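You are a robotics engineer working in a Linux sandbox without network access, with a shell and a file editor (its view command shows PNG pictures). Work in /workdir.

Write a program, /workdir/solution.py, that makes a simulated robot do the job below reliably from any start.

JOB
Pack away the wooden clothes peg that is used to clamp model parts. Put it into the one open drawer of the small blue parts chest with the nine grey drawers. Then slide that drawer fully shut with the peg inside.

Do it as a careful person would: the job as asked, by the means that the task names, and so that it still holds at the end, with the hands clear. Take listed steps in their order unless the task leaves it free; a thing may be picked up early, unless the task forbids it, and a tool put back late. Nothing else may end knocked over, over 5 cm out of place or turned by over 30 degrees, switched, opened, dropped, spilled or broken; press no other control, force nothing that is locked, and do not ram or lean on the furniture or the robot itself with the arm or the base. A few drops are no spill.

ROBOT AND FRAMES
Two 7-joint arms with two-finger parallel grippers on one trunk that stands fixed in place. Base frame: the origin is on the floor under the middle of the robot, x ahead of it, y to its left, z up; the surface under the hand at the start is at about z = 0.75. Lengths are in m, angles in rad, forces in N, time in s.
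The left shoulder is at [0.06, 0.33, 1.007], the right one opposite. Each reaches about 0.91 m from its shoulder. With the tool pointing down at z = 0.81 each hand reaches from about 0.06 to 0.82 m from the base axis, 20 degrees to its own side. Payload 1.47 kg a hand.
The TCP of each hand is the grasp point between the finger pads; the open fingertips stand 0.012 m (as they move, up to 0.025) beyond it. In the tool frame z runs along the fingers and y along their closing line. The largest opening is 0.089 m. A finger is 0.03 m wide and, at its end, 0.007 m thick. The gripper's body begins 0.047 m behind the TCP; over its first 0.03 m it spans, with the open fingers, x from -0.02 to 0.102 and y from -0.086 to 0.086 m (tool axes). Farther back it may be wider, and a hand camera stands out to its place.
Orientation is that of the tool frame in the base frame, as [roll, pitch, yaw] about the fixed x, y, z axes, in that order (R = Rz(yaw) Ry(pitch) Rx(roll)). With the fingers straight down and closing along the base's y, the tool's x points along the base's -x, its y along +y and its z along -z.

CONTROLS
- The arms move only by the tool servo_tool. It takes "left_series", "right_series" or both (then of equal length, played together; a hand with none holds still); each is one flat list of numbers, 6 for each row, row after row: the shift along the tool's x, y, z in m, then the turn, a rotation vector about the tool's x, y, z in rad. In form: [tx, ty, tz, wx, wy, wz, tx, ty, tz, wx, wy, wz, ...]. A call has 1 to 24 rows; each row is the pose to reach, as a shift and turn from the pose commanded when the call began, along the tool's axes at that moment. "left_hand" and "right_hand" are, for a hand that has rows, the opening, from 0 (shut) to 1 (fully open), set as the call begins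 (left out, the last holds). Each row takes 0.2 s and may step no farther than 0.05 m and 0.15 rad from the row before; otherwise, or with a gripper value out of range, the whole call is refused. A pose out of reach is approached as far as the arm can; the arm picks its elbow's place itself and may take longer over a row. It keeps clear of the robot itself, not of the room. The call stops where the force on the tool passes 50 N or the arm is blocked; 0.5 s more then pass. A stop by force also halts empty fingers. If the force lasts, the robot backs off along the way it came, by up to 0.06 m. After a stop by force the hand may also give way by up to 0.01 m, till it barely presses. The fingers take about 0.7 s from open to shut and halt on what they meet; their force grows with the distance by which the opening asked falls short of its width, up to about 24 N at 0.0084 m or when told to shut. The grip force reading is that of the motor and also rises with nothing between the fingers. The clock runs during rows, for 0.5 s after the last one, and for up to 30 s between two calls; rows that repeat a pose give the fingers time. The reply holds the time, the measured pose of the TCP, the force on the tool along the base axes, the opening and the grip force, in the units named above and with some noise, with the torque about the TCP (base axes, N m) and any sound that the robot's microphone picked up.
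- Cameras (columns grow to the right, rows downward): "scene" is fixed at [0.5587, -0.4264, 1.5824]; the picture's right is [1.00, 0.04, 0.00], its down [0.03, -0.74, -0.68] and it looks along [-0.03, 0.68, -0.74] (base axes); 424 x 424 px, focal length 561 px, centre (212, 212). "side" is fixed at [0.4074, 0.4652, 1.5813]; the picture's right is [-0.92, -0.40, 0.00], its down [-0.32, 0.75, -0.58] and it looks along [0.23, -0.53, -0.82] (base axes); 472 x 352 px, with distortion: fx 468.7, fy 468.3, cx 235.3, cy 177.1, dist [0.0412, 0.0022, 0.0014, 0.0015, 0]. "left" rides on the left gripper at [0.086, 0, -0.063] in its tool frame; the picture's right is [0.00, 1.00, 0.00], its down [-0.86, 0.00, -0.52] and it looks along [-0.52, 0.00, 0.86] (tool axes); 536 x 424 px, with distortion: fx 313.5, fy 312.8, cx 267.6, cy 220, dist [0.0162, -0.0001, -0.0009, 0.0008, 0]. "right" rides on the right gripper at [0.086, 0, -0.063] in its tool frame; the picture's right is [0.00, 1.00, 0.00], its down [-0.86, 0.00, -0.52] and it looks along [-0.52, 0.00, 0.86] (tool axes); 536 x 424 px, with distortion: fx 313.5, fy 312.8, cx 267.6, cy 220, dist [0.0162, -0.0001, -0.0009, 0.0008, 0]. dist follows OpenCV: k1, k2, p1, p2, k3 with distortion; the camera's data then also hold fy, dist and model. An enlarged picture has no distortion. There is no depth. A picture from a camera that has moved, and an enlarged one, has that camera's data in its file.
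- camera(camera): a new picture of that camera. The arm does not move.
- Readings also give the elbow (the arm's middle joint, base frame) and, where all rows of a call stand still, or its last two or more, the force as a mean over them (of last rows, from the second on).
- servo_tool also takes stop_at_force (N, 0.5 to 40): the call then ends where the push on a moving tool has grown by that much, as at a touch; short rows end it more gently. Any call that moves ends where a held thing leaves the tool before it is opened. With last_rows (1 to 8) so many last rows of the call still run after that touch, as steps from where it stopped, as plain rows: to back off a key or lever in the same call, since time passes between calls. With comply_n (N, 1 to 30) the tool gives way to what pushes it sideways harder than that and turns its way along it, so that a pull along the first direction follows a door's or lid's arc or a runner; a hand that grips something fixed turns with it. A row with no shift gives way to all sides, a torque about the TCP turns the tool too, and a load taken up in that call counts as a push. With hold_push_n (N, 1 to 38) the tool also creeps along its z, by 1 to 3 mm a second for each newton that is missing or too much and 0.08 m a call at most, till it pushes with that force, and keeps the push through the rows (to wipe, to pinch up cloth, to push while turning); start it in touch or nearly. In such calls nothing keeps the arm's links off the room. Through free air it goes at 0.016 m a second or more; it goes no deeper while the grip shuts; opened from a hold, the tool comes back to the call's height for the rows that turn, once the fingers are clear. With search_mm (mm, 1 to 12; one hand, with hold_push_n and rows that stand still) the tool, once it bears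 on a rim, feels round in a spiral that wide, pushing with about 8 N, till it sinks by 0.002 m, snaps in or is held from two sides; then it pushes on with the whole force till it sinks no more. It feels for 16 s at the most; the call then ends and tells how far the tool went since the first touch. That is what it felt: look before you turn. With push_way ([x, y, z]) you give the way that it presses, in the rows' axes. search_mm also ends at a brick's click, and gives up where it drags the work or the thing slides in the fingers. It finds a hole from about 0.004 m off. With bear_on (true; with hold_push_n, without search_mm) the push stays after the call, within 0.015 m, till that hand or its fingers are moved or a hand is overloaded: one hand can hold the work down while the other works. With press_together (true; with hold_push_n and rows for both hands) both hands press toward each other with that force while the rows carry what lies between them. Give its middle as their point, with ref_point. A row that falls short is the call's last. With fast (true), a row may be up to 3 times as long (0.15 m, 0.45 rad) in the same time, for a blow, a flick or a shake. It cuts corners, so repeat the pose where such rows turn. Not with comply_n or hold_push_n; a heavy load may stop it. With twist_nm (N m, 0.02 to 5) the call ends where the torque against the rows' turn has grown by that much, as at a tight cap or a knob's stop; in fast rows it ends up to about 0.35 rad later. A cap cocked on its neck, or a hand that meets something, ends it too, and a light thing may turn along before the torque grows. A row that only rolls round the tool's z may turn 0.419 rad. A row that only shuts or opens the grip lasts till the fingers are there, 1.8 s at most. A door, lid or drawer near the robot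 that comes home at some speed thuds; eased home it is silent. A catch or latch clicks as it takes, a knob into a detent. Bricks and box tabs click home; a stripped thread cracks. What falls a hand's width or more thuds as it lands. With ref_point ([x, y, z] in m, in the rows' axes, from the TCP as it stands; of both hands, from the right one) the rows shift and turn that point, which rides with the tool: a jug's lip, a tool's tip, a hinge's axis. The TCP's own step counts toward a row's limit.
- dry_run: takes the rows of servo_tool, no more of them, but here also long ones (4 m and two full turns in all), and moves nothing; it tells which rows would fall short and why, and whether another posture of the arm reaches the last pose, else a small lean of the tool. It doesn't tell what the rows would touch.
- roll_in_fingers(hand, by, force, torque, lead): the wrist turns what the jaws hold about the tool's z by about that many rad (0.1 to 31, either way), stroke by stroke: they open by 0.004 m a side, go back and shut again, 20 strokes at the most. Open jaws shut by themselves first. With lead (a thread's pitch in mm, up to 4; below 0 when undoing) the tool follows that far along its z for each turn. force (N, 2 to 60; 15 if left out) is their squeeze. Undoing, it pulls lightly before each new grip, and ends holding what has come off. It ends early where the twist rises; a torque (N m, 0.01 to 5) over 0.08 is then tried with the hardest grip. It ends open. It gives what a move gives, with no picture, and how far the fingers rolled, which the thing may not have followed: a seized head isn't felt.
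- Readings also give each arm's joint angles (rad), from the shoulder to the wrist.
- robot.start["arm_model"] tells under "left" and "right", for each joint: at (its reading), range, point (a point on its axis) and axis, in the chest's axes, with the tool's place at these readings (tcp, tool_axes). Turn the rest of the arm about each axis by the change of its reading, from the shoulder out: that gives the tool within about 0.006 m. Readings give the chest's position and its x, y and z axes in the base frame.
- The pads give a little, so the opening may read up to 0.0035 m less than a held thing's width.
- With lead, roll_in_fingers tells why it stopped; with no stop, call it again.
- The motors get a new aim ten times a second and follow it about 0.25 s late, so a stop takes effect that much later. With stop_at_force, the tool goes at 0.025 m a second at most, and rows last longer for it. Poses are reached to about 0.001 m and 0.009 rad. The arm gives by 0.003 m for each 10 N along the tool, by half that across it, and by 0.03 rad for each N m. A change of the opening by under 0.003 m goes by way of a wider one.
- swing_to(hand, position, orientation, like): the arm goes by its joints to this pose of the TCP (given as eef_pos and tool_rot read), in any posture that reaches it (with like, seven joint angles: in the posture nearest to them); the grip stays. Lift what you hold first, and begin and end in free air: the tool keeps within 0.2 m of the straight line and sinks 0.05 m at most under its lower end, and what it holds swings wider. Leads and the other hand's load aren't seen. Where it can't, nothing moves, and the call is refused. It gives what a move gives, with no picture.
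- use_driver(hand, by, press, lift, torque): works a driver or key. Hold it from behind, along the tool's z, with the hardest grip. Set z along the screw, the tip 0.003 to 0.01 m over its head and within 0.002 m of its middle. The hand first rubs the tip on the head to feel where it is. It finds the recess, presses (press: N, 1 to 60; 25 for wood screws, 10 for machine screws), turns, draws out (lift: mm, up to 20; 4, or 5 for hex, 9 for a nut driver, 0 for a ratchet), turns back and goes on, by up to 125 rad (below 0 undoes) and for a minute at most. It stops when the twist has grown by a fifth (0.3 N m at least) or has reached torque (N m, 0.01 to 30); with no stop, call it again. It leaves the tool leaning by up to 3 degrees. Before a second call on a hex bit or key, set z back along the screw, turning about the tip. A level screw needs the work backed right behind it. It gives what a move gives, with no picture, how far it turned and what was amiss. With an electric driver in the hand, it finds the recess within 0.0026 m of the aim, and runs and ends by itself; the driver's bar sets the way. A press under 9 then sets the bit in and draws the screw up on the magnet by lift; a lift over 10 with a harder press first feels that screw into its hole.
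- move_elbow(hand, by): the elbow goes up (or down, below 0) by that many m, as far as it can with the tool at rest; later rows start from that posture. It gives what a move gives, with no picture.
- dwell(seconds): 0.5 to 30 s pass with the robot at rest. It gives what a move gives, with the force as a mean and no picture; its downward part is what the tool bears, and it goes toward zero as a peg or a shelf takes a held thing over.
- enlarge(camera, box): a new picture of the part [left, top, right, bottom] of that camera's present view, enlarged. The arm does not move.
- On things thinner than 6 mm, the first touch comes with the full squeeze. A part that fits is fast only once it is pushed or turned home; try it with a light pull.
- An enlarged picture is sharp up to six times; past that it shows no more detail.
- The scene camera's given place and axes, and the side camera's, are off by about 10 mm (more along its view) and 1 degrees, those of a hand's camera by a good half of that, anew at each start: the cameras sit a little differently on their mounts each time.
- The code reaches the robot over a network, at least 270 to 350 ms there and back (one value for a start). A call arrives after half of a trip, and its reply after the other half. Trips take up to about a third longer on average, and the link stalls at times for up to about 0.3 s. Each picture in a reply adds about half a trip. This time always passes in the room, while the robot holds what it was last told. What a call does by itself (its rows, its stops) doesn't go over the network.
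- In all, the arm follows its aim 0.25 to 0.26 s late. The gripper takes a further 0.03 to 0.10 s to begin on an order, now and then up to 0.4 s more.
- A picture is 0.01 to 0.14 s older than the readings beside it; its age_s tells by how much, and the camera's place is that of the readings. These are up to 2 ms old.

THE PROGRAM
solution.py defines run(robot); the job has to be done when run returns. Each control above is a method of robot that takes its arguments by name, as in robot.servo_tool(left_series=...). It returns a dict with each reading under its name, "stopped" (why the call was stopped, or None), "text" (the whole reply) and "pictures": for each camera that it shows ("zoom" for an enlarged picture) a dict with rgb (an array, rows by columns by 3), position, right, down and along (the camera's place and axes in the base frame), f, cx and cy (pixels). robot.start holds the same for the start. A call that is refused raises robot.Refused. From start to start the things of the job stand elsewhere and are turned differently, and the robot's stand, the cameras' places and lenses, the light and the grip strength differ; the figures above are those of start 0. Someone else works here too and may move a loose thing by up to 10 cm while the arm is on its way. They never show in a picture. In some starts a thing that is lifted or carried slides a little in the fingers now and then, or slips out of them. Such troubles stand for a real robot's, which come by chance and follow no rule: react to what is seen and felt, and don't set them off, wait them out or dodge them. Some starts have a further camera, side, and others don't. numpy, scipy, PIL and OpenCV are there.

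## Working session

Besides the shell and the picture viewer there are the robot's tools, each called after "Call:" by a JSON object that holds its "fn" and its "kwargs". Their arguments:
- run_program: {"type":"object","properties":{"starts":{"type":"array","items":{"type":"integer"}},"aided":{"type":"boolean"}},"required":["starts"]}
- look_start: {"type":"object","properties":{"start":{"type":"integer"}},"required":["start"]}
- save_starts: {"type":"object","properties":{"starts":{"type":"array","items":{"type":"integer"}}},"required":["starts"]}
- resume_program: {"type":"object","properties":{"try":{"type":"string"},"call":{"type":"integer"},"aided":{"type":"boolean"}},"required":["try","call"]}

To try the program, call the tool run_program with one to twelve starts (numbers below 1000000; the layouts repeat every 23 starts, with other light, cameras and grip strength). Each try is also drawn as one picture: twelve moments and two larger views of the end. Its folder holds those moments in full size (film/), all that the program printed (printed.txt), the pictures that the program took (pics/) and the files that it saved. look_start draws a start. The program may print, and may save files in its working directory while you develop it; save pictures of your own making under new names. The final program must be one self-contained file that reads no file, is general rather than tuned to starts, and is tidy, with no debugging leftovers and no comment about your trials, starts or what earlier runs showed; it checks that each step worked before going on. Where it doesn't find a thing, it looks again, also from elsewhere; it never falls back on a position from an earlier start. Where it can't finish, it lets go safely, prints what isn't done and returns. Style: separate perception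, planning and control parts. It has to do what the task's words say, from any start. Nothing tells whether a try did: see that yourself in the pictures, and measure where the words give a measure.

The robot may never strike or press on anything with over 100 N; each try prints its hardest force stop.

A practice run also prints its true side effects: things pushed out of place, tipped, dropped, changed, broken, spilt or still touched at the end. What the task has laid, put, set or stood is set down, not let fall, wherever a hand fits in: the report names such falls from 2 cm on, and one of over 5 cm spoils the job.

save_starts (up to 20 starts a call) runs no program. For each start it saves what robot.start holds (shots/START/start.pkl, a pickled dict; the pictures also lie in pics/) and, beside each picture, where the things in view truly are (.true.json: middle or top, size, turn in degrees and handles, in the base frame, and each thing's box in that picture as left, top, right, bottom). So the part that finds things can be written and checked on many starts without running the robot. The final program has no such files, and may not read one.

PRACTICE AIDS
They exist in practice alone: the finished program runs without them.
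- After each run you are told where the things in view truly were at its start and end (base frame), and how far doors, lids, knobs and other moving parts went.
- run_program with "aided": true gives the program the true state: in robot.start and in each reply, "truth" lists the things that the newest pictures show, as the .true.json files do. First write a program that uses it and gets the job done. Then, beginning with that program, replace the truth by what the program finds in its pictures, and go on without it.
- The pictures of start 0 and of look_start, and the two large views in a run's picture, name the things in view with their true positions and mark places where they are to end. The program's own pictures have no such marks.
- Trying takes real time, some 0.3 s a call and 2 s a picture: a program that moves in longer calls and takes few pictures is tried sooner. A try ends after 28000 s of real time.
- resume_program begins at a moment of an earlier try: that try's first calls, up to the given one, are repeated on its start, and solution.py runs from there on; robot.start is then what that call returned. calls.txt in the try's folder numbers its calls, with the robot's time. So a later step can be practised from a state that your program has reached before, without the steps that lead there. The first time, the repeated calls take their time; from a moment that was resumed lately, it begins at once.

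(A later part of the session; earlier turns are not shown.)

```bash
cd /workdir; ls; ls runs | tail -20; wc -l dev/parts/*; cat dev/build.sh; cat dev/hard.py; cat dev/inw.py
```

```text
dev
pics
runs
shots
solution.py
start0
012_start10
012_start12
012_start15
012_start19
012_start2
012_start21
012_start3
012_start5
012_start6
013_start15
014_start15
015_start1
016_start1
017_start1
017_start15
017_start19
017_start2
017_start21
017_start3
018_start19
  112 dev/parts/0_head.py
  217 dev/parts/1_chest.py
  147 dev/parts/2_peg.py
   37 dev/parts/3_clutter.py
  301 dev/parts/4_plan.py
   80 dev/parts/5_control.py
  350 dev/parts/6_job.py
 1244 total
#!/bin/bash
cd /workdir; cat dev/parts/[0-8]*.py "$@" > solution.py; python3 -c "import ast;ast.parse(open('solution.py').read())"; wc -l solution.py

# practice only: put the peg in an awkward place first
_around=Job.look_around
def _setup(self):
    _around(self)
    key=min(HARD,key=lambda k:np.linalg.norm(np.array(k)-self.robot.start['left_eef_pos']))
    side,pull,spot,heading,lean,opening,span,offset=HARD[key]
    arm=self.arms[0 if side==1 else 1]; self.take_arm(arm)
    if pull<0.05: self.slide_drawer(0.003)
    down=Grasp(place(self.chest.pose,spot)*[1,1,0]+DESK_Z*Z,heading,lean,opening,span,offset)
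    for _ in range(8):
        try:
            self.let_go(); peg=self.find_peg()
            gs=sorted([(c,g) for c,g in grasp_choices(peg,side) if (g.lean,g.span,g.offset)==(lean,span,offset)],key=lambda a:a[0])
            g=next(g for c,g in gs if self.travel(g.hover(),g.opening,[g.pose(-0.003)]))
            self.pick(peg,g); self.clutter=place(self.chest.pose,np.array(CLUT))
            self.carry(down.hover()); self.touch_down(replace(down,opening=span)); arm.set_opening(opening); self.grasp=None
            arm.move(down.hover(),step=0.01); self.withdraw(); break
        except Setback as e: print('setup:',e)
    if pull<0.05: self.inspect_drawer(); self.slide_drawer(OPEN_PULL)
    self.last_peg=Peg(down.spot+np.array([-0.05,0.04,0.005]),0); self.clutter=np.empty((0,3))
    _LOG.append('SETUP DONE')
Job.look_around=_setup
HARD= {(0.339, 0.195, 1.147): (1, 0.09, [-0.05, 0.02, 0.0], -10.0, 42, 0.089, 0.072, 0.0), (0.358, 0.158, 1.114): (1, 0.0, [-0.06, -0.08, 0.0], 0.0, 42, 0.089, 0.072, 0.0), (0.34, 0.195, 1.144): (1, 0.0, [-0.06, -0.08, 0.0], 10.0, 35, 0.034, 0.012, 0), (0.351, 0.174, 1.204): (1, 0.09, [-0.09, -0.16, 0.0], -2.0, 42, 0.089, 0.072, 0.0), (0.364, 0.145, 1.113): (-1, 0.09, [-0.13, -0.17, 0.0], -40.0, 42, 0.089, 0.072, 0.0), (0.358, 0.16, 1.18): (1, 0.0, [-0.099, -0.0393, 0.0], 130.0, 0, 0.034, 0.012, -0.014), (0.352, 0.172, 1.172): (-1, 0.09, [-0.28, -0.24, 0.0], -90.0, 35, 0.034, 0.012, 0)}
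CLUT= [[-0.26, -0.3, 0.005], [-0.26, -0.3, 0.015], [-0.26, -0.3, 0.025], [-0.26, -0.3, 0.035], [-0.26, -0.3, 0.045], [-0.255, -0.32, 0.01], [-0.255, -0.32, 0.02], [-0.255, -0.32, 0.03], [-0.255, -0.315, 0.005], [-0.255, -0.315, 0.015], [-0.255, -0.315, 0.025], [-0.255, -0.315, 0.035], [-0.255, -0.31, 0.01], [-0.255, -0.31, 0.02], [-0.255, -0.31, 0.03], [-0.255, -0.31, 0.04], [-0.255, -0.305, 0.01], [-0.255, -0.305, 0.02], [-0.255, -0.305, 0.03], [-0.255, -0.305, 0.04], [-0.255, -0.3, 0.005], [-0.255, -0.3, 0.015], [-0.255, -0.3, 0.025], [-0.255, -0.3, 0.035], [-0.255, -0.3, 0.045], [-0.255, -0.295, 0.005], [-0.255, -0.295, 0.015], [-0.255, -0.295, 0.025], [-0.255, -0.295, 0.035], [-0.255, -0.295, 0.045], [-0.25, -0.325, 0.005], [-0.25, -0.325, 0.015], [-0.25, -0.325, 0.025], [-0.25, -0.32, 0.005], [-0.25, -0.32, 0.015], [-0.25, -0.32, 0.025], [-0.25, -0.32, 0.035], [-0.25, -0.315, 0.01], [-0.25, -0.315, 0.02], [-0.25, -0.315, 0.03], [-0.25, -0.31, 0.005], [-0.25, -0.31, 0.015], [-0.25, -0.31, 0.025], [-0.25, -0.31, 0.035], [-0.25, -0.305, 0.005], [-0.25, -0.305, 0.015], [-0.25, -0.305, 0.025], [-0.25, -0.305, 0.035], [-0.25, -0.3, 0.005], [-0.25, -0.3, 0.015], [-0.25, -0.3, 0.025], [-0.25, -0.3, 0.035], [-0.25, -0.3, 0.045], [-0.25, -0.295, 0.01], [-0.25, -0.295, 0.02], [-0.25, -0.295, 0.03], [-0.25, -0.295, 0.04], [-0.25, -0.29, 0.01], [-0.25, -0.29, 0.02], [-0.25, -0.29, 0.03], [-0.25, -0.29, 0.04], [-0.245, -0.325, 0.005], [-0.245, -0.325, 0.015], [-0.245, -0.325, 0.025], [-0.245, -0.325, 0.035], [-0.245, -0.32, 0.01], [-0.245, -0.32, 0.02], [-0.245, -0.32, 0.03], [-0.245, -0.315, 0.005], [-0.245, -0.315, 0.015], [-0.245, -0.315, 0.025], [-0.245, -0.315, 0.035], [-0.245, -0.31, 0.01], [-0.245, -0.31, 0.02], [-0.245, -0.31, 0.03], [-0.245, -0.31, 0.04], [-0.245, -0.305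, 0.005], [-0.245, -0.305, 0.015], [-0.245, -0.305, 0.025], [-0.245, -0.305, 0.035], [-0.245, -0.3, 0.01], [-0.245, -0.3, 0.02], [-0.245, -0.3, 0.03], [-0.245, -0.3, 0.04], [-0.245, -0.295, 0.01], [-0.245, -0.295, 0.02], [-0.245, -0.295, 0.03], [-0.245, -0.295, 0.04], [-0.245, -0.29, 0.01], [-0.245, -0.29, 0.02], [-0.245, -0.29, 0.03], [-0.245, -0.29, 0.04], [-0.245, -0.285, 0.01], [-0.245, -0.285, 0.02], [-0.245, -0.285, 0.03], [-0.24, -0.33, 0.005], [-0.24, -0.33, 0.015], [-0.24, -0.33, 0.025], [-0.24, -0.325, 0.005], [-0.24, -0.325, 0.015], [-0.24, -0.325, 0.025], [-0.24, -0.325, 0.035], [-0.24, -0.32, 0.01], [-0.24, -0.32, 0.02], [-0.24, -0.32, 0.03], [-0.24, -0.32, 0.04], [-0.24, -0.315, 0.01], [-0.24, -0.315, 0.02], [-0.24, -0.315, 0.03], [-0.24, -0.315, 0.04], [-0.24, -0.31, 0.01], [-0.24, -0.31, 0.02], [-0.24, -0.31, 0.03], [-0.24, -0.31, 0.04], [-0.24, -0.305, 0.005], [-0.24, -0.305, 0.015], [-0.24, -0.305, 0.025], [-0.24, -0.3, 0.005], [-0.24, -0.3, 0.015], [-0.24, -0.3, 0.025], [-0.24, -0.3, 0.035], [-0.24, -0.295, 0.01], [-0.24, -0.295, 0.02], [-0.24, -0.295, 0.03], [-0.24, -0.29, 0.005], [-0.24, -0.29, 0.015], [-0.24, -0.29, 0.025], [-0.24, -0.29, 0.035], [-0.24, -0.285, 0.005], [-0.24, -0.285, 0.015], [-0.24, -0.285, 0.025], [-0.24, -0.285, 0.035], [-0.24, -0.28, 0.01], [-0.24, -0.28, 0.02], [-0.24, -0.28, 0.03], [-0.235, -0.33, 0.005], [-0.235, -0.33, 0.015], [-0.235, -0.33, 0.025], [-0.235, -0.325, 0.005], [-0.235, -0.325, 0.015], [-0.235, -0.325, 0.025], [-0.235, -0.325, 0.035], [-0.235, -0.32, 0.01], [-0.235, -0.32, 0.02], [-0.235, -0.32, 0.03], [-0.235, -0.315, 0.005], [-0.235, -0.315, 0.015], [-0.235, -0.315, 0.025], [-0.235, -0.315, 0.035], [-0.235, -0.31, 0.005], [-0.235, -0.31, 0.015], [-0.235, -0.31, 0.025], [-0.235, -0.31, 0.035], [-0.235, -0.305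, 0.005], [-0.235, -0.305, 0.015], [-0.235, -0.305, 0.025], [-0.235, -0.305, 0.035], [-0.235, -0.295, 0.01], [-0.235, -0.295, 0.02], [-0.235, -0.295, 0.03], [-0.235, -0.295, 0.04], [-0.235, -0.29, 0.01], [-0.235, -0.29, 0.02], [-0.235, -0.29, 0.03], [-0.235, -0.29, 0.04], [-0.235, -0.285, 0.01], [-0.235, -0.285, 0.02], [-0.235, -0.285, 0.03], [-0.235, -0.285, 0.04], [-0.235, -0.28, 0.01], [-0.235, -0.28, 0.02], [-0.235, -0.28, 0.03], [-0.235, -0.28, 0.04], [-0.235, -0.275, 0.01], [-0.235, -0.275, 0.02], [-0.235, -0.275, 0.03], [-0.23, -0.33, 0.005], [-0.23, -0.33, 0.015], [-0.23, -0.33, 0.025], [-0.23, -0.33, 0.035], [-0.23, -0.325, 0.01], [-0.23, -0.325, 0.02], [-0.23, -0.325, 0.03], [-0.23, -0.32, 0.005], [-0.23, -0.32, 0.015], [-0.23, -0.32, 0.025], [-0.23, -0.32, 0.035], [-0.23, -0.315, 0.01], [-0.23, -0.315, 0.02], [-0.23, -0.315, 0.03], [-0.23, -0.31, 0.005], [-0.23, -0.31, 0.015], [-0.23, -0.31, 0.025], [-0.23, -0.31, 0.035], [-0.23, -0.305, 0.005], [-0.23, -0.305, 0.015], [-0.23, -0.305, 0.025], [-0.23, -0.305, 0.035], [-0.23, -0.3, 0.01], [-0.23, -0.3, 0.02], [-0.23, -0.3, 0.03], [-0.23, -0.295, 0.005], [-0.23, -0.295, 0.015], [-0.23, -0.295, 0.025], [-0.23, -0.295, 0.035], [-0.23, -0.29, 0.01], [-0.23, -0.29, 0.02], [-0.23, -0.29, 0.03], [-0.23, -0.29, 0.04], [-0.23, -0.285, 0.01], [-0.23, -0.285, 0.02], [-0.23, -0.285, 0.03], [-0.23, -0.285, 0.04], [-0.23, -0.28, 0.01], [-0.23, -0.28, 0.02], [-0.23, -0.28, 0.03], [-0.23, -0.275, 0.005], [-0.23, -0.275, 0.015], [-0.23, -0.275, 0.025], [-0.23, -0.275, 0.035], [-0.225, -0.325, 0.01], [-0.225, -0.325, 0.02], [-0.225, -0.325, 0.03], [-0.225, -0.32, 0.005], [-0.225, -0.32, 0.015], [-0.225, -0.32, 0.025], [-0.225, -0.315, 0.005], [-0.225, -0.315, 0.015], [-0.225, -0.315, 0.025], [-0.225, -0.31, 0.005], [-0.225, -0.31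, 0.015], [-0.225, -0.31, 0.025], [-0.225, -0.31, 0.035], [-0.225, -0.305, 0.01], [-0.225, -0.305, 0.02], [-0.225, -0.305, 0.03], [-0.225, -0.3, 0.005], [-0.225, -0.3, 0.015], [-0.225, -0.3, 0.025], [-0.225, -0.3, 0.035], [-0.225, -0.295, 0.005], [-0.225, -0.295, 0.015], [-0.225, -0.295, 0.025], [-0.225, -0.295, 0.035], [-0.225, -0.29, 0.01], [-0.225, -0.29, 0.02], [-0.225, -0.29, 0.03], [-0.225, -0.285, 0.005], [-0.225, -0.285, 0.015], [-0.225, -0.285, 0.025], [-0.22, -0.315, 0.005], [-0.22, -0.315, 0.015], [-0.22, -0.315, 0.025], [-0.22, -0.31, 0.01], [-0.22, -0.31, 0.02], [-0.22, -0.31, 0.03], [-0.22, -0.305, 0.01], [-0.22, -0.305, 0.02], [-0.22, -0.305, 0.03], [-0.22, -0.3, 0.01], [-0.22, -0.3, 0.02], [-0.22, -0.3, 0.03], [-0.22, -0.295, 0.005], [-0.22, -0.295, 0.015], [-0.22, -0.295, 0.025], [-0.22, -0.295, 0.035], [-0.22, -0.29, 0.01], [-0.22, -0.29, 0.02], [-0.22, -0.29, 0.03], [-0.22, -0.285, 0.005], [-0.22, -0.285, 0.015], [-0.22, -0.285, 0.025], [-0.215, -0.31, 0.005], [-0.215, -0.31, 0.015], [-0.215, -0.31, 0.025], [-0.215, -0.3, 0.01], [-0.215, -0.3, 0.02], [-0.205, -0.355, 0.005], [-0.205, -0.355, 0.015], [-0.205, -0.355, 0.025], [-0.205, -0.355, 0.035], [-0.205, -0.355, 0.045], [-0.2, -0.355, 0.01], [-0.2, -0.355, 0.02], [-0.2, -0.355, 0.03], [-0.2, -0.355, 0.04], [-0.195, -0.355, 0.005], [-0.195, -0.355, 0.015], [-0.195, -0.355, 0.025], [-0.195, -0.355, 0.035], [-0.195, -0.355, 0.045], [-0.195, -0.35, 0.005], [-0.195, -0.35, 0.015], [-0.195, -0.35, 0.025], [-0.195, -0.35, 0.035], [-0.195, -0.345, 0.005], [-0.195, -0.345, 0.015], [-0.195, -0.345, 0.025], [-0.195, -0.345, 0.035], [-0.19, -0.355, 0.005], [-0.19, -0.355, 0.015], [-0.19, -0.355, 0.025], [-0.19, -0.355, 0.035], [-0.19, -0.355, 0.045], [-0.19, -0.35, 0.005], [-0.19, -0.35, 0.015], [-0.19, -0.35,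 0.025], [-0.19, -0.35, 0.035], [-0.19, -0.35, 0.045], [-0.185, -0.355, 0.005], [-0.185, -0.355, 0.015], [-0.185, -0.355, 0.025], [-0.185, -0.355, 0.035], [-0.185, -0.355, 0.045], [-0.185, -0.35, 0.01], [-0.185, -0.35, 0.02], [-0.185, -0.35, 0.03], [-0.185, -0.35, 0.04], [-0.18, -0.355, 0.005], [-0.18, -0.355, 0.015], [-0.18, -0.355, 0.025], [-0.18, -0.355, 0.035], [-0.18, -0.355, 0.045], [-0.18, -0.35, 0.01], [-0.18, -0.35, 0.02], [-0.18, -0.35, 0.03], [-0.18, -0.35, 0.04], [-0.175, -0.355, 0.01], [-0.175, -0.355, 0.02], [-0.175, -0.355, 0.03], [-0.175, -0.355, 0.04], [-0.17, -0.29, 0.005], [-0.17, -0.29, 0.015], [-0.17, -0.29, 0.025], [-0.17, -0.29, 0.035], [-0.17, -0.29, 0.045], [-0.17, -0.29, 0.055], [-0.17, -0.29, 0.065], [-0.17, -0.29, 0.075], [-0.17, -0.285, 0.005], [-0.17, -0.285, 0.015], [-0.17, -0.285, 0.025], [-0.17, -0.285, 0.035], [-0.17, -0.285, 0.045], [-0.17, -0.285, 0.055], [-0.17, -0.285, 0.065], [-0.17, -0.285, 0.075], [-0.17, -0.28, 0.01], [-0.17, -0.28, 0.02], [-0.17, -0.28, 0.03], [-0.17, -0.28, 0.04], [-0.17, -0.28, 0.05], [-0.17, -0.28, 0.06], [-0.17, -0.28, 0.07], [-0.17, -0.275, 0.01], [-0.17, -0.275, 0.02], [-0.17, -0.275, 0.03], [-0.17, -0.275, 0.04], [-0.17, -0.275, 0.05], [-0.17, -0.275, 0.06], [-0.165, -0.31, 0.0], [-0.165, -0.31, 0.01], [-0.165, -0.31, 0.02], [-0.165, -0.31, 0.03], [-0.165, -0.31, 0.04], [-0.165, -0.31, 0.05], [-0.165, -0.31, 0.06], [-0.165, -0.31, 0.07], [-0.165, -0.305, 0.0], [-0.165, -0.305, 0.01], [-0.165, -0.305, 0.02], [-0.165, -0.305, 0.03], [-0.165, -0.305, 0.04], [-0.165, -0.305, 0.05], [-0.165, -0.305, 0.06], [-0.165, -0.305, 0.07], [-0.165, -0.3, 0.0], [-0.165, -0.3, 0.01], [-0.165, -0.3, 0.02], [-0.165, -0.3, 0.03], [-0.165, -0.3, 0.04], [-0.165, -0.3, 0.05], [-0.165, -0.3, 0.06], [-0.165, -0.3, 0.07], [-0.165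, -0.295, 0.0], [-0.165, -0.295, 0.01], [-0.165, -0.295, 0.02], [-0.165, -0.295, 0.03], [-0.165, -0.295, 0.04], [-0.165, -0.295, 0.05], [-0.165, -0.295, 0.06], [-0.165, -0.295, 0.07], [-0.165, -0.29, 0.0], [-0.165, -0.29, 0.01], [-0.165, -0.29, 0.02], [-0.165, -0.29, 0.03], [-0.165, -0.29, 0.04], [-0.165, -0.29, 0.05], [-0.165, -0.29, 0.06], [-0.165, -0.29, 0.07], [-0.165, -0.285, 0.0], [-0.165, -0.285, 0.01], [-0.165, -0.285, 0.02], [-0.165, -0.285, 0.03], [-0.165, -0.285, 0.04], [-0.165, -0.285, 0.05], [-0.165, -0.285, 0.06], [-0.165, -0.285, 0.07], [-0.165, -0.28, 0.0], [-0.165, -0.28, 0.01], [-0.165, -0.28, 0.02], [-0.165, -0.28, 0.03], [-0.165, -0.28, 0.04], [-0.165, -0.28, 0.05], [-0.165, -0.28, 0.06], [-0.165, -0.28, 0.07], [-0.165, -0.275, 0.0], [-0.165, -0.275, 0.01], [-0.165, -0.275, 0.02], [-0.165, -0.275, 0.03], [-0.165, -0.275, 0.04], [-0.165, -0.275, 0.05], [-0.165, -0.275, 0.06], [-0.165, -0.275, 0.07], [-0.165, -0.27, 0.0], [-0.165, -0.27, 0.01], [-0.165, -0.27, 0.02], [-0.165, -0.27, 0.03], [-0.165, -0.27, 0.04], [-0.165, -0.27, 0.05], [-0.165, -0.27, 0.06], [-0.165, -0.27, 0.07], [-0.165, -0.265, 0.005], [-0.165, -0.265, 0.015], [-0.165, -0.265, 0.025], [-0.165, -0.265, 0.035], [-0.165, -0.265, 0.045], [-0.165, -0.265, 0.055], [-0.165, -0.265, 0.065], [-0.16, -0.315, 0.0], [-0.16, -0.315, 0.01], [-0.16, -0.315, 0.02], [-0.16, -0.315, 0.03], [-0.16, -0.315, 0.04], [-0.16, -0.315, 0.05], [-0.16, -0.315, 0.06], [-0.16, -0.315, 0.07], [-0.16, -0.31, 0.0], [-0.16, -0.31, 0.01], [-0.16, -0.31, 0.02], [-0.16, -0.31, 0.03], [-0.16, -0.31, 0.04], [-0.16, -0.31, 0.05], [-0.16, -0.31, 0.06], [-0.16, -0.31, 0.07], [-0.16, -0.305, 0.0], [-0.16, -0.305, 0.01], [-0.16, -0.305, 0.02], [-0.16, -0.305, 0.03], [-0.16, -0.305, 0.04], [-0.16, -0.305, 0.05], [-0.16, -0.305,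 0.06], [-0.16, -0.305, 0.07], [-0.16, -0.3, 0.0], [-0.16, -0.3, 0.01], [-0.16, -0.3, 0.02], [-0.16, -0.3, 0.03], [-0.16, -0.3, 0.04], [-0.16, -0.3, 0.05], [-0.16, -0.3, 0.06], [-0.16, -0.3, 0.07], [-0.16, -0.295, 0.0], [-0.16, -0.295, 0.01], [-0.16, -0.295, 0.02], [-0.16, -0.295, 0.03], [-0.16, -0.295, 0.04], [-0.16, -0.295, 0.05], [-0.16, -0.295, 0.06], [-0.16, -0.295, 0.07], [-0.16, -0.29, 0.0], [-0.16, -0.29, 0.01], [-0.16, -0.29, 0.02], [-0.16, -0.29, 0.03], [-0.16, -0.29, 0.04], [-0.16, -0.29, 0.05], [-0.16, -0.29, 0.06], [-0.16, -0.29, 0.07], [-0.16, -0.29, 0.08], [-0.16, -0.285, 0.005], [-0.16, -0.285, 0.015], [-0.16, -0.285, 0.025], [-0.16, -0.285, 0.035], [-0.16, -0.285, 0.045], [-0.16, -0.285, 0.055], [-0.16, -0.285, 0.065], [-0.16, -0.285, 0.075], [-0.16, -0.28, 0.005], [-0.16, -0.28, 0.015], [-0.16, -0.28, 0.025], [-0.16, -0.28, 0.035], [-0.16, -0.28, 0.045], [-0.16, -0.28, 0.055], [-0.16, -0.28, 0.065], [-0.16, -0.28, 0.075], [-0.16, -0.275, 0.005], [-0.16, -0.275, 0.015], [-0.16, -0.275, 0.025], [-0.16, -0.275, 0.035], [-0.16, -0.275, 0.045], [-0.16, -0.275, 0.055], [-0.16, -0.275, 0.065], [-0.16, -0.275, 0.075], [-0.16, -0.27, 0.005], [-0.16, -0.27, 0.015], [-0.16, -0.27, 0.025], [-0.16, -0.27, 0.035], [-0.16, -0.27, 0.045], [-0.16, -0.27, 0.055], [-0.16, -0.27, 0.065], [-0.16, -0.27, 0.075], [-0.155, -0.315, 0.005], [-0.155, -0.315, 0.015], [-0.155, -0.315, 0.025], [-0.155, -0.315, 0.035], [-0.155, -0.315, 0.045], [-0.155, -0.315, 0.055], [-0.155, -0.315, 0.065], [-0.155, -0.31, 0.0], [-0.155, -0.31, 0.01], [-0.155, -0.31, 0.02], [-0.155, -0.31, 0.03], [-0.155, -0.31, 0.04], [-0.155, -0.31, 0.05], [-0.< truncated 96266 characters >5], [0.105, -0.17, 0.065], [0.105, -0.17, 0.075], [0.105, -0.17, 0.085], [0.105, -0.165, 0.005], [0.105, -0.165, 0.015], [0.105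, -0.165, 0.025], [0.105, -0.165, 0.035], [0.105, -0.165, 0.045], [0.105, -0.165, 0.055], [0.105, -0.165, 0.065], [0.105, -0.16, 0.005], [0.105, -0.16, 0.015], [0.105, -0.16, 0.025], [0.105, -0.16, 0.035], [0.105, -0.16, 0.045], [0.105, -0.16, 0.055], [0.105, -0.16, 0.065], [0.105, -0.155, 0.005], [0.105, -0.155, 0.015], [0.105, -0.155, 0.025], [0.105, -0.155, 0.035], [0.105, -0.155, 0.045], [0.105, -0.155, 0.055], [0.105, -0.155, 0.065], [0.105, -0.15, 0.005], [0.105, -0.15, 0.015], [0.105, -0.15, 0.025], [0.105, -0.15, 0.035], [0.105, -0.15, 0.045], [0.105, -0.15, 0.055], [0.105, -0.15, 0.065], [0.11, -0.225, 0.005], [0.11, -0.225, 0.015], [0.11, -0.225, 0.025], [0.11, -0.225, 0.035], [0.11, -0.225, 0.045], [0.11, -0.225, 0.055], [0.11, -0.225, 0.065], [0.11, -0.225, 0.075], [0.11, -0.225, 0.085], [0.11, -0.22, 0.0], [0.11, -0.22, 0.01], [0.11, -0.22, 0.02], [0.11, -0.22, 0.03], [0.11, -0.22, 0.04], [0.11, -0.22, 0.05], [0.11, -0.22, 0.06], [0.11, -0.22, 0.07], [0.11, -0.22, 0.08], [0.11, -0.16, 0.005], [0.11, -0.16, 0.015], [0.11, -0.16, 0.025], [0.11, -0.16, 0.035], [0.11, -0.16, 0.045], [0.11, -0.16, 0.055], [0.11, -0.16, 0.065], [0.11, -0.155, 0.005], [0.11, -0.155, 0.015], [0.11, -0.155, 0.025], [0.11, -0.155, 0.035], [0.11, -0.155, 0.045], [0.11, -0.155, 0.055], [0.11, -0.155, 0.065], [0.135, -0.195, 0.005], [0.135, -0.195, 0.015], [0.135, -0.195, 0.025], [0.135, -0.195, 0.035], [0.135, -0.19, 0.005], [0.135, -0.19, 0.015], [0.135, -0.19, 0.025], [0.135, -0.19, 0.035], [0.135, -0.185, 0.005], [0.135, -0.185, 0.015], [0.135, -0.185, 0.025], [0.135, -0.185, 0.035], [0.14, -0.195, 0.005], [0.14, -0.195, 0.015], [0.14, -0.195, 0.025], [0.14, -0.195, 0.035], [0.14, -0.19, 0.005], [0.14, -0.19, 0.015], [0.14, -0.19, 0.025], [0.14, -0.19, 0.035], [0.145, -0.195, 0.005],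 [0.145, -0.195, 0.015], [0.145, -0.195, 0.025], [0.145, -0.195, 0.035], [0.145, -0.19, 0.005], [0.145, -0.19, 0.015], [0.145, -0.19, 0.025], [0.145, -0.19, 0.035], [0.145, -0.19, 0.045], [0.15, -0.195, 0.01], [0.15, -0.195, 0.02], [0.15, -0.195, 0.03], [0.15, -0.195, 0.04], [0.15, -0.19, 0.01], [0.15, -0.19, 0.02], [0.15, -0.19, 0.03], [0.15, -0.19, 0.04], [0.155, -0.19, 0.005], [0.155, -0.19, 0.015], [0.155, -0.19, 0.025], [0.155, -0.19, 0.035], [0.155, -0.19, 0.045], [-0.025, -0.359, 0.007], [-0.025, -0.359, 0.02], [-0.017, -0.359, 0.02], [-0.009, -0.359, 0.02], [-0.002, -0.359, 0.02], [0.006, -0.359, 0.02], [0.014, -0.359, 0.02], [0.022, -0.359, 0.02], [0.03, -0.359, 0.02], [0.038, -0.359, 0.02], [0.045, -0.359, 0.02], [0.053, -0.359, 0.02], [0.061, -0.359, 0.02], [0.069, -0.359, 0.02], [0.077, -0.359, 0.02], [0.084, -0.359, 0.02], [0.092, -0.359, 0.02], [0.1, -0.359, 0.007], [0.1, -0.359, 0.02], [-0.025, -0.351, 0.007], [-0.025, -0.351, 0.02], [-0.017, -0.351, 0.02], [-0.009, -0.351, 0.02], [-0.002, -0.351, 0.02], [0.006, -0.351, 0.02], [0.014, -0.351, 0.02], [0.022, -0.351, 0.02], [0.03, -0.351, 0.02], [0.038, -0.351, 0.02], [0.045, -0.351, 0.02], [0.053, -0.351, 0.02], [0.061, -0.351, 0.02], [0.069, -0.351, 0.02], [0.077, -0.351, 0.02], [0.084, -0.351, 0.02], [0.092, -0.351, 0.02], [0.1, -0.351, 0.007], [0.1, -0.351, 0.02], [-0.025, -0.344, 0.007], [-0.025, -0.344, 0.02], [-0.017, -0.344, 0.02], [-0.009, -0.344, 0.02], [-0.002, -0.344, 0.02], [0.006, -0.344, 0.02], [0.014, -0.344, 0.02], [0.022, -0.344, 0.02], [0.03, -0.344, 0.02], [0.038, -0.344, 0.02], [0.045, -0.344, 0.02], [0.053, -0.344, 0.02], [0.061, -0.344, 0.02], [0.069, -0.344, 0.02], [0.077, -0.344, 0.02], [0.084, -0.344, 0.02], [0.092, -0.344, 0.02], [0.1, -0.344, 0.007], [0.1, -0.344, 0.02], [-0.025,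 -0.336, 0.007], [-0.025, -0.336, 0.02], [-0.017, -0.336, 0.02], [-0.009, -0.336, 0.02], [-0.002, -0.336, 0.02], [0.006, -0.336, 0.02], [0.014, -0.336, 0.02], [0.022, -0.336, 0.02], [0.03, -0.336, 0.02], [0.038, -0.336, 0.02], [0.045, -0.336, 0.02], [0.053, -0.336, 0.02], [0.061, -0.336, 0.02], [0.069, -0.336, 0.02], [0.077, -0.336, 0.02], [0.084, -0.336, 0.02], [0.092, -0.336, 0.02], [0.1, -0.336, 0.007], [0.1, -0.336, 0.02], [-0.025, -0.328, 0.007], [-0.025, -0.328, 0.02], [-0.017, -0.328, 0.02], [-0.009, -0.328, 0.02], [-0.002, -0.328, 0.02], [0.006, -0.328, 0.02], [0.014, -0.328, 0.02], [0.022, -0.328, 0.02], [0.03, -0.328, 0.02], [0.038, -0.328, 0.02], [0.045, -0.328, 0.02], [0.053, -0.328, 0.02], [0.061, -0.328, 0.02], [0.069, -0.328, 0.02], [0.077, -0.328, 0.02], [0.084, -0.328, 0.02], [0.092, -0.328, 0.02], [0.1, -0.328, 0.007], [0.1, -0.328, 0.02], [-0.025, -0.32, 0.007], [-0.025, -0.32, 0.02], [-0.017, -0.32, 0.02], [-0.009, -0.32, 0.02], [-0.002, -0.32, 0.02], [0.006, -0.32, 0.02], [0.014, -0.32, 0.02], [0.022, -0.32, 0.02], [0.03, -0.32, 0.02], [0.038, -0.32, 0.02], [0.045, -0.32, 0.02], [0.053, -0.32, 0.02], [0.061, -0.32, 0.02], [0.069, -0.32, 0.02], [0.077, -0.32, 0.02], [0.084, -0.32, 0.02], [0.092, -0.32, 0.02], [0.1, -0.32, 0.007], [0.1, -0.32, 0.02], [-0.025, -0.312, 0.007], [-0.025, -0.312, 0.02], [-0.017, -0.312, 0.02], [-0.009, -0.312, 0.02], [-0.002, -0.312, 0.02], [0.006, -0.312, 0.02], [0.014, -0.312, 0.02], [0.022, -0.312, 0.02], [0.03, -0.312, 0.02], [0.038, -0.312, 0.02], [0.045, -0.312, 0.02], [0.053, -0.312, 0.02], [0.061, -0.312, 0.02], [0.069, -0.312, 0.02], [0.077, -0.312, 0.02], [0.084, -0.312, 0.02], [0.092, -0.312, 0.02], [0.1, -0.312, 0.007], [0.1, -0.312, 0.02], [-0.025, -0.304, 0.007], [-0.025, -0.304, 0.02], [-0.017, -0.304, 0.02],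 [-0.009, -0.304, 0.02], [-0.002, -0.304, 0.02], [0.006, -0.304, 0.02], [0.014, -0.304, 0.02], [0.022, -0.304, 0.02], [0.03, -0.304, 0.02], [0.038, -0.304, 0.02], [0.045, -0.304, 0.02], [0.053, -0.304, 0.02], [0.061, -0.304, 0.02], [0.069, -0.304, 0.02], [0.077, -0.304, 0.02], [0.084, -0.304, 0.02], [0.092, -0.304, 0.02], [0.1, -0.304, 0.007], [0.1, -0.304, 0.02], [-0.025, -0.296, 0.007], [-0.025, -0.296, 0.02], [-0.017, -0.296, 0.02], [-0.009, -0.296, 0.02], [-0.002, -0.296, 0.02], [0.006, -0.296, 0.02], [0.014, -0.296, 0.02], [0.022, -0.296, 0.02], [0.03, -0.296, 0.02], [0.038, -0.296, 0.02], [0.045, -0.296, 0.02], [0.053, -0.296, 0.02], [0.061, -0.296, 0.02], [0.069, -0.296, 0.02], [0.077, -0.296, 0.02], [0.084, -0.296, 0.02], [0.092, -0.296, 0.02], [0.1, -0.296, 0.007], [0.1, -0.296, 0.02], [-0.025, -0.288, 0.007], [-0.025, -0.288, 0.02], [-0.017, -0.288, 0.02], [-0.009, -0.288, 0.02], [-0.002, -0.288, 0.02], [0.006, -0.288, 0.02], [0.014, -0.288, 0.02], [0.022, -0.288, 0.02], [0.03, -0.288, 0.02], [0.038, -0.288, 0.02], [0.045, -0.288, 0.02], [0.053, -0.288, 0.02], [0.061, -0.288, 0.02], [0.069, -0.288, 0.02], [0.077, -0.288, 0.02], [0.084, -0.288, 0.02], [0.092, -0.288, 0.02], [0.1, -0.288, 0.007], [0.1, -0.288, 0.02], [-0.025, -0.28, 0.007], [-0.025, -0.28, 0.02], [-0.017, -0.28, 0.02], [-0.009, -0.28, 0.02], [-0.002, -0.28, 0.02], [0.006, -0.28, 0.02], [0.014, -0.28, 0.02], [0.022, -0.28, 0.02], [0.03, -0.28, 0.02], [0.038, -0.28, 0.02], [0.045, -0.28, 0.02], [0.053, -0.28, 0.02], [0.061, -0.28, 0.02], [0.069, -0.28, 0.02], [0.077, -0.28, 0.02], [0.084, -0.28, 0.02], [0.092, -0.28, 0.02], [0.1, -0.28, 0.007], [0.1, -0.28, 0.02], [-0.025, -0.272, 0.007], [-0.025, -0.272, 0.02], [-0.017, -0.272, 0.02], [-0.009, -0.272, 0.02], [-0.002, -0.272, 0.02], [0.006, -0.272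, 0.02], [0.014, -0.272, 0.02], [0.022, -0.272, 0.02], [0.03, -0.272, 0.02], [0.038, -0.272, 0.02], [0.045, -0.272, 0.02], [0.053, -0.272, 0.02], [0.061, -0.272, 0.02], [0.069, -0.272, 0.02], [0.077, -0.272, 0.02], [0.084, -0.272, 0.02], [0.092, -0.272, 0.02], [0.1, -0.272, 0.007], [0.1, -0.272, 0.02], [-0.025, -0.264, 0.007], [-0.025, -0.264, 0.02], [-0.017, -0.264, 0.02], [-0.009, -0.264, 0.02], [-0.002, -0.264, 0.02], [0.006, -0.264, 0.02], [0.014, -0.264, 0.02], [0.022, -0.264, 0.02], [0.03, -0.264, 0.02], [0.038, -0.264, 0.02], [0.045, -0.264, 0.02], [0.053, -0.264, 0.02], [0.061, -0.264, 0.02], [0.069, -0.264, 0.02], [0.077, -0.264, 0.02], [0.084, -0.264, 0.02], [0.092, -0.264, 0.02], [0.1, -0.264, 0.007], [0.1, -0.264, 0.02], [-0.025, -0.256, 0.007], [-0.025, -0.256, 0.02], [-0.017, -0.256, 0.02], [-0.009, -0.256, 0.02], [-0.002, -0.256, 0.02], [0.006, -0.256, 0.02], [0.014, -0.256, 0.02], [0.022, -0.256, 0.02], [0.03, -0.256, 0.02], [0.038, -0.256, 0.02], [0.045, -0.256, 0.02], [0.053, -0.256, 0.02], [0.061, -0.256, 0.02], [0.069, -0.256, 0.02], [0.077, -0.256, 0.02], [0.084, -0.256, 0.02], [0.092, -0.256, 0.02], [0.1, -0.256, 0.007], [0.1, -0.256, 0.02], [-0.025, -0.248, 0.007], [-0.025, -0.248, 0.02], [-0.017, -0.248, 0.02], [-0.009, -0.248, 0.02], [-0.002, -0.248, 0.02], [0.006, -0.248, 0.02], [0.014, -0.248, 0.02], [0.022, -0.248, 0.02], [0.03, -0.248, 0.02], [0.038, -0.248, 0.02], [0.045, -0.248, 0.02], [0.053, -0.248, 0.02], [0.061, -0.248, 0.02], [0.069, -0.248, 0.02], [0.077, -0.248, 0.02], [0.084, -0.248, 0.02], [0.092, -0.248, 0.02], [0.1, -0.248, 0.007], [0.1, -0.248, 0.02], [-0.025, -0.24, 0.007], [-0.025, -0.24, 0.02], [-0.017, -0.24, 0.02], [-0.009, -0.24, 0.02], [-0.002, -0.24, 0.02], [0.006, -0.24, 0.02], [0.014, -0.24, 0.02], [0.022, -0.24, 0.02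], [0.03, -0.24, 0.02], [0.038, -0.24, 0.02], [0.045, -0.24, 0.02], [0.053, -0.24, 0.02], [0.061, -0.24, 0.02], [0.069, -0.24, 0.02], [0.077, -0.24, 0.02], [0.084, -0.24, 0.02], [0.092, -0.24, 0.02], [0.1, -0.24, 0.007], [0.1, -0.24, 0.02], [-0.025, -0.232, 0.007], [-0.025, -0.232, 0.02], [-0.017, -0.232, 0.02], [-0.009, -0.232, 0.02], [-0.002, -0.232, 0.02], [0.006, -0.232, 0.02], [0.014, -0.232, 0.02], [0.022, -0.232, 0.02], [0.03, -0.232, 0.02], [0.038, -0.232, 0.02], [0.045, -0.232, 0.02], [0.053, -0.232, 0.02], [0.061, -0.232, 0.02], [0.069, -0.232, 0.02], [0.077, -0.232, 0.02], [0.084, -0.232, 0.02], [0.092, -0.232, 0.02], [0.1, -0.232, 0.007], [0.1, -0.232, 0.02], [-0.025, -0.224, 0.007], [-0.025, -0.224, 0.02], [-0.017, -0.224, 0.02], [-0.009, -0.224, 0.02], [-0.002, -0.224, 0.02], [0.006, -0.224, 0.02], [0.014, -0.224, 0.02], [0.022, -0.224, 0.02], [0.03, -0.224, 0.02], [0.038, -0.224, 0.02], [0.045, -0.224, 0.02], [0.053, -0.224, 0.02], [0.061, -0.224, 0.02], [0.069, -0.224, 0.02], [0.077, -0.224, 0.02], [0.084, -0.224, 0.02], [0.092, -0.224, 0.02], [0.1, -0.224, 0.007], [0.1, -0.224, 0.02], [-0.025, -0.216, 0.007], [-0.025, -0.216, 0.02], [-0.017, -0.216, 0.02], [-0.009, -0.216, 0.02], [-0.002, -0.216, 0.02], [0.006, -0.216, 0.02], [0.014, -0.216, 0.02], [0.022, -0.216, 0.02], [0.03, -0.216, 0.02], [0.038, -0.216, 0.02], [0.045, -0.216, 0.02], [0.053, -0.216, 0.02], [0.061, -0.216, 0.02], [0.069, -0.216, 0.02], [0.077, -0.216, 0.02], [0.084, -0.216, 0.02], [0.092, -0.216, 0.02], [0.1, -0.216, 0.007], [0.1, -0.216, 0.02], [-0.025, -0.209, 0.007], [-0.025, -0.209, 0.02], [-0.017, -0.209, 0.02], [-0.009, -0.209, 0.02], [-0.002, -0.209, 0.02], [0.006, -0.209, 0.02], [0.014, -0.209, 0.02], [0.022, -0.209, 0.02], [0.03, -0.209, 0.02], [0.038, -0.209, 0.02], [0.045,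 -0.209, 0.02], [0.053, -0.209, 0.02], [0.061, -0.209, 0.02], [0.069, -0.209, 0.02], [0.077, -0.209, 0.02], [0.084, -0.209, 0.02], [0.092, -0.209, 0.02], [0.1, -0.209, 0.007], [0.1, -0.209, 0.02], [-0.025, -0.201, 0.007], [-0.025, -0.201, 0.02], [-0.017, -0.201, 0.02], [-0.009, -0.201, 0.02], [-0.002, -0.201, 0.02], [0.006, -0.201, 0.02], [0.014, -0.201, 0.02], [0.022, -0.201, 0.02], [0.03, -0.201, 0.02], [0.038, -0.201, 0.02], [0.045, -0.201, 0.02], [0.053, -0.201, 0.02], [0.061, -0.201, 0.02], [0.069, -0.201, 0.02], [0.077, -0.201, 0.02], [0.084, -0.201, 0.02], [0.092, -0.201, 0.02], [0.1, -0.201, 0.007], [0.1, -0.201, 0.02], [-0.025, -0.193, 0.007], [-0.025, -0.193, 0.02], [-0.017, -0.193, 0.02], [-0.009, -0.193, 0.02], [-0.002, -0.193, 0.02], [0.006, -0.193, 0.02], [0.014, -0.193, 0.02], [0.022, -0.193, 0.02], [0.03, -0.193, 0.02], [0.038, -0.193, 0.02], [0.045, -0.193, 0.02], [0.053, -0.193, 0.02], [0.061, -0.193, 0.02], [0.069, -0.193, 0.02], [0.077, -0.193, 0.02], [0.084, -0.193, 0.02], [0.092, -0.193, 0.02], [0.1, -0.193, 0.007], [0.1, -0.193, 0.02], [-0.025, -0.185, 0.007], [-0.025, -0.185, 0.02], [-0.017, -0.185, 0.02], [-0.009, -0.185, 0.02], [-0.002, -0.185, 0.02], [0.006, -0.185, 0.02], [0.014, -0.185, 0.02], [0.022, -0.185, 0.02], [0.03, -0.185, 0.02], [0.038, -0.185, 0.02], [0.045, -0.185, 0.02], [0.053, -0.185, 0.02], [0.061, -0.185, 0.02], [0.069, -0.185, 0.02], [0.077, -0.185, 0.02], [0.084, -0.185, 0.02], [0.092, -0.185, 0.02], [0.1, -0.185, 0.007], [0.1, -0.185, 0.02], [-0.025, -0.177, 0.007], [-0.025, -0.177, 0.02], [-0.017, -0.177, 0.02], [-0.009, -0.177, 0.02], [-0.002, -0.177, 0.02], [0.006, -0.177, 0.02], [0.014, -0.177, 0.02], [0.022, -0.177, 0.02], [0.03, -0.177, 0.02], [0.038, -0.177, 0.02], [0.045, -0.177, 0.02], [0.053, -0.177, 0.02], [0.061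, -0.177, 0.02], [0.069, -0.177, 0.02], [0.077, -0.177, 0.02], [0.084, -0.177, 0.02], [0.092, -0.177, 0.02], [0.1, -0.177, 0.007], [0.1, -0.177, 0.02], [-0.025, -0.169, 0.007], [-0.025, -0.169, 0.02], [-0.017, -0.169, 0.02], [-0.009, -0.169, 0.02], [-0.002, -0.169, 0.02], [0.006, -0.169, 0.02], [0.014, -0.169, 0.02], [0.022, -0.169, 0.02], [0.03, -0.169, 0.02], [0.038, -0.169, 0.02], [0.045, -0.169, 0.02], [0.053, -0.169, 0.02], [0.061, -0.169, 0.02], [0.069, -0.169, 0.02], [0.077, -0.169, 0.02], [0.084, -0.169, 0.02], [0.092, -0.169, 0.02], [0.1, -0.169, 0.007], [0.1, -0.169, 0.02], [-0.025, -0.161, 0.007], [-0.025, -0.161, 0.02], [-0.017, -0.161, 0.02], [-0.009, -0.161, 0.02], [-0.002, -0.161, 0.02], [0.006, -0.161, 0.02], [0.014, -0.161, 0.02], [0.022, -0.161, 0.02], [0.03, -0.161, 0.02], [0.038, -0.161, 0.02], [0.045, -0.161, 0.02], [0.053, -0.161, 0.02], [0.061, -0.161, 0.02], [0.069, -0.161, 0.02], [0.077, -0.161, 0.02], [0.084, -0.161, 0.02], [0.092, -0.161, 0.02], [0.1, -0.161, 0.007], [0.1, -0.161, 0.02], [-0.025, -0.153, 0.007], [-0.025, -0.153, 0.02], [-0.017, -0.153, 0.02], [-0.009, -0.153, 0.02], [-0.002, -0.153, 0.02], [0.006, -0.153, 0.02], [0.014, -0.153, 0.02], [0.022, -0.153, 0.02], [0.03, -0.153, 0.02], [0.038, -0.153, 0.02], [0.045, -0.153, 0.02], [0.053, -0.153, 0.02], [0.061, -0.153, 0.02], [0.069, -0.153, 0.02], [0.077, -0.153, 0.02], [0.084, -0.153, 0.02], [0.092, -0.153, 0.02], [0.1, -0.153, 0.007], [0.1, -0.153, 0.02], [-0.025, -0.145, 0.007], [-0.025, -0.145, 0.02], [-0.017, -0.145, 0.007], [-0.017, -0.145, 0.02], [-0.009, -0.145, 0.007], [-0.009, -0.145, 0.02], [-0.002, -0.145, 0.007], [-0.002, -0.145, 0.02], [0.006, -0.145, 0.007], [0.006, -0.145, 0.02], [0.014, -0.145, 0.007], [0.014, -0.145, 0.02], [0.022, -0.145, 0.007], [0.022, -0.145, 0.02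], [0.03, -0.145, 0.007], [0.03, -0.145, 0.02], [0.038, -0.145, 0.007], [0.038, -0.145, 0.02], [0.045, -0.145, 0.007], [0.045, -0.145, 0.02], [0.053, -0.145, 0.007], [0.053, -0.145, 0.02], [0.061, -0.145, 0.007], [0.061, -0.145, 0.02], [0.069, -0.145, 0.007], [0.069, -0.145, 0.02], [0.077, -0.145, 0.007], [0.077, -0.145, 0.02], [0.084, -0.145, 0.007], [0.084, -0.145, 0.02], [0.092, -0.145, 0.007], [0.092, -0.145, 0.02], [0.1, -0.145, 0.007], [0.1, -0.145, 0.02]]
```

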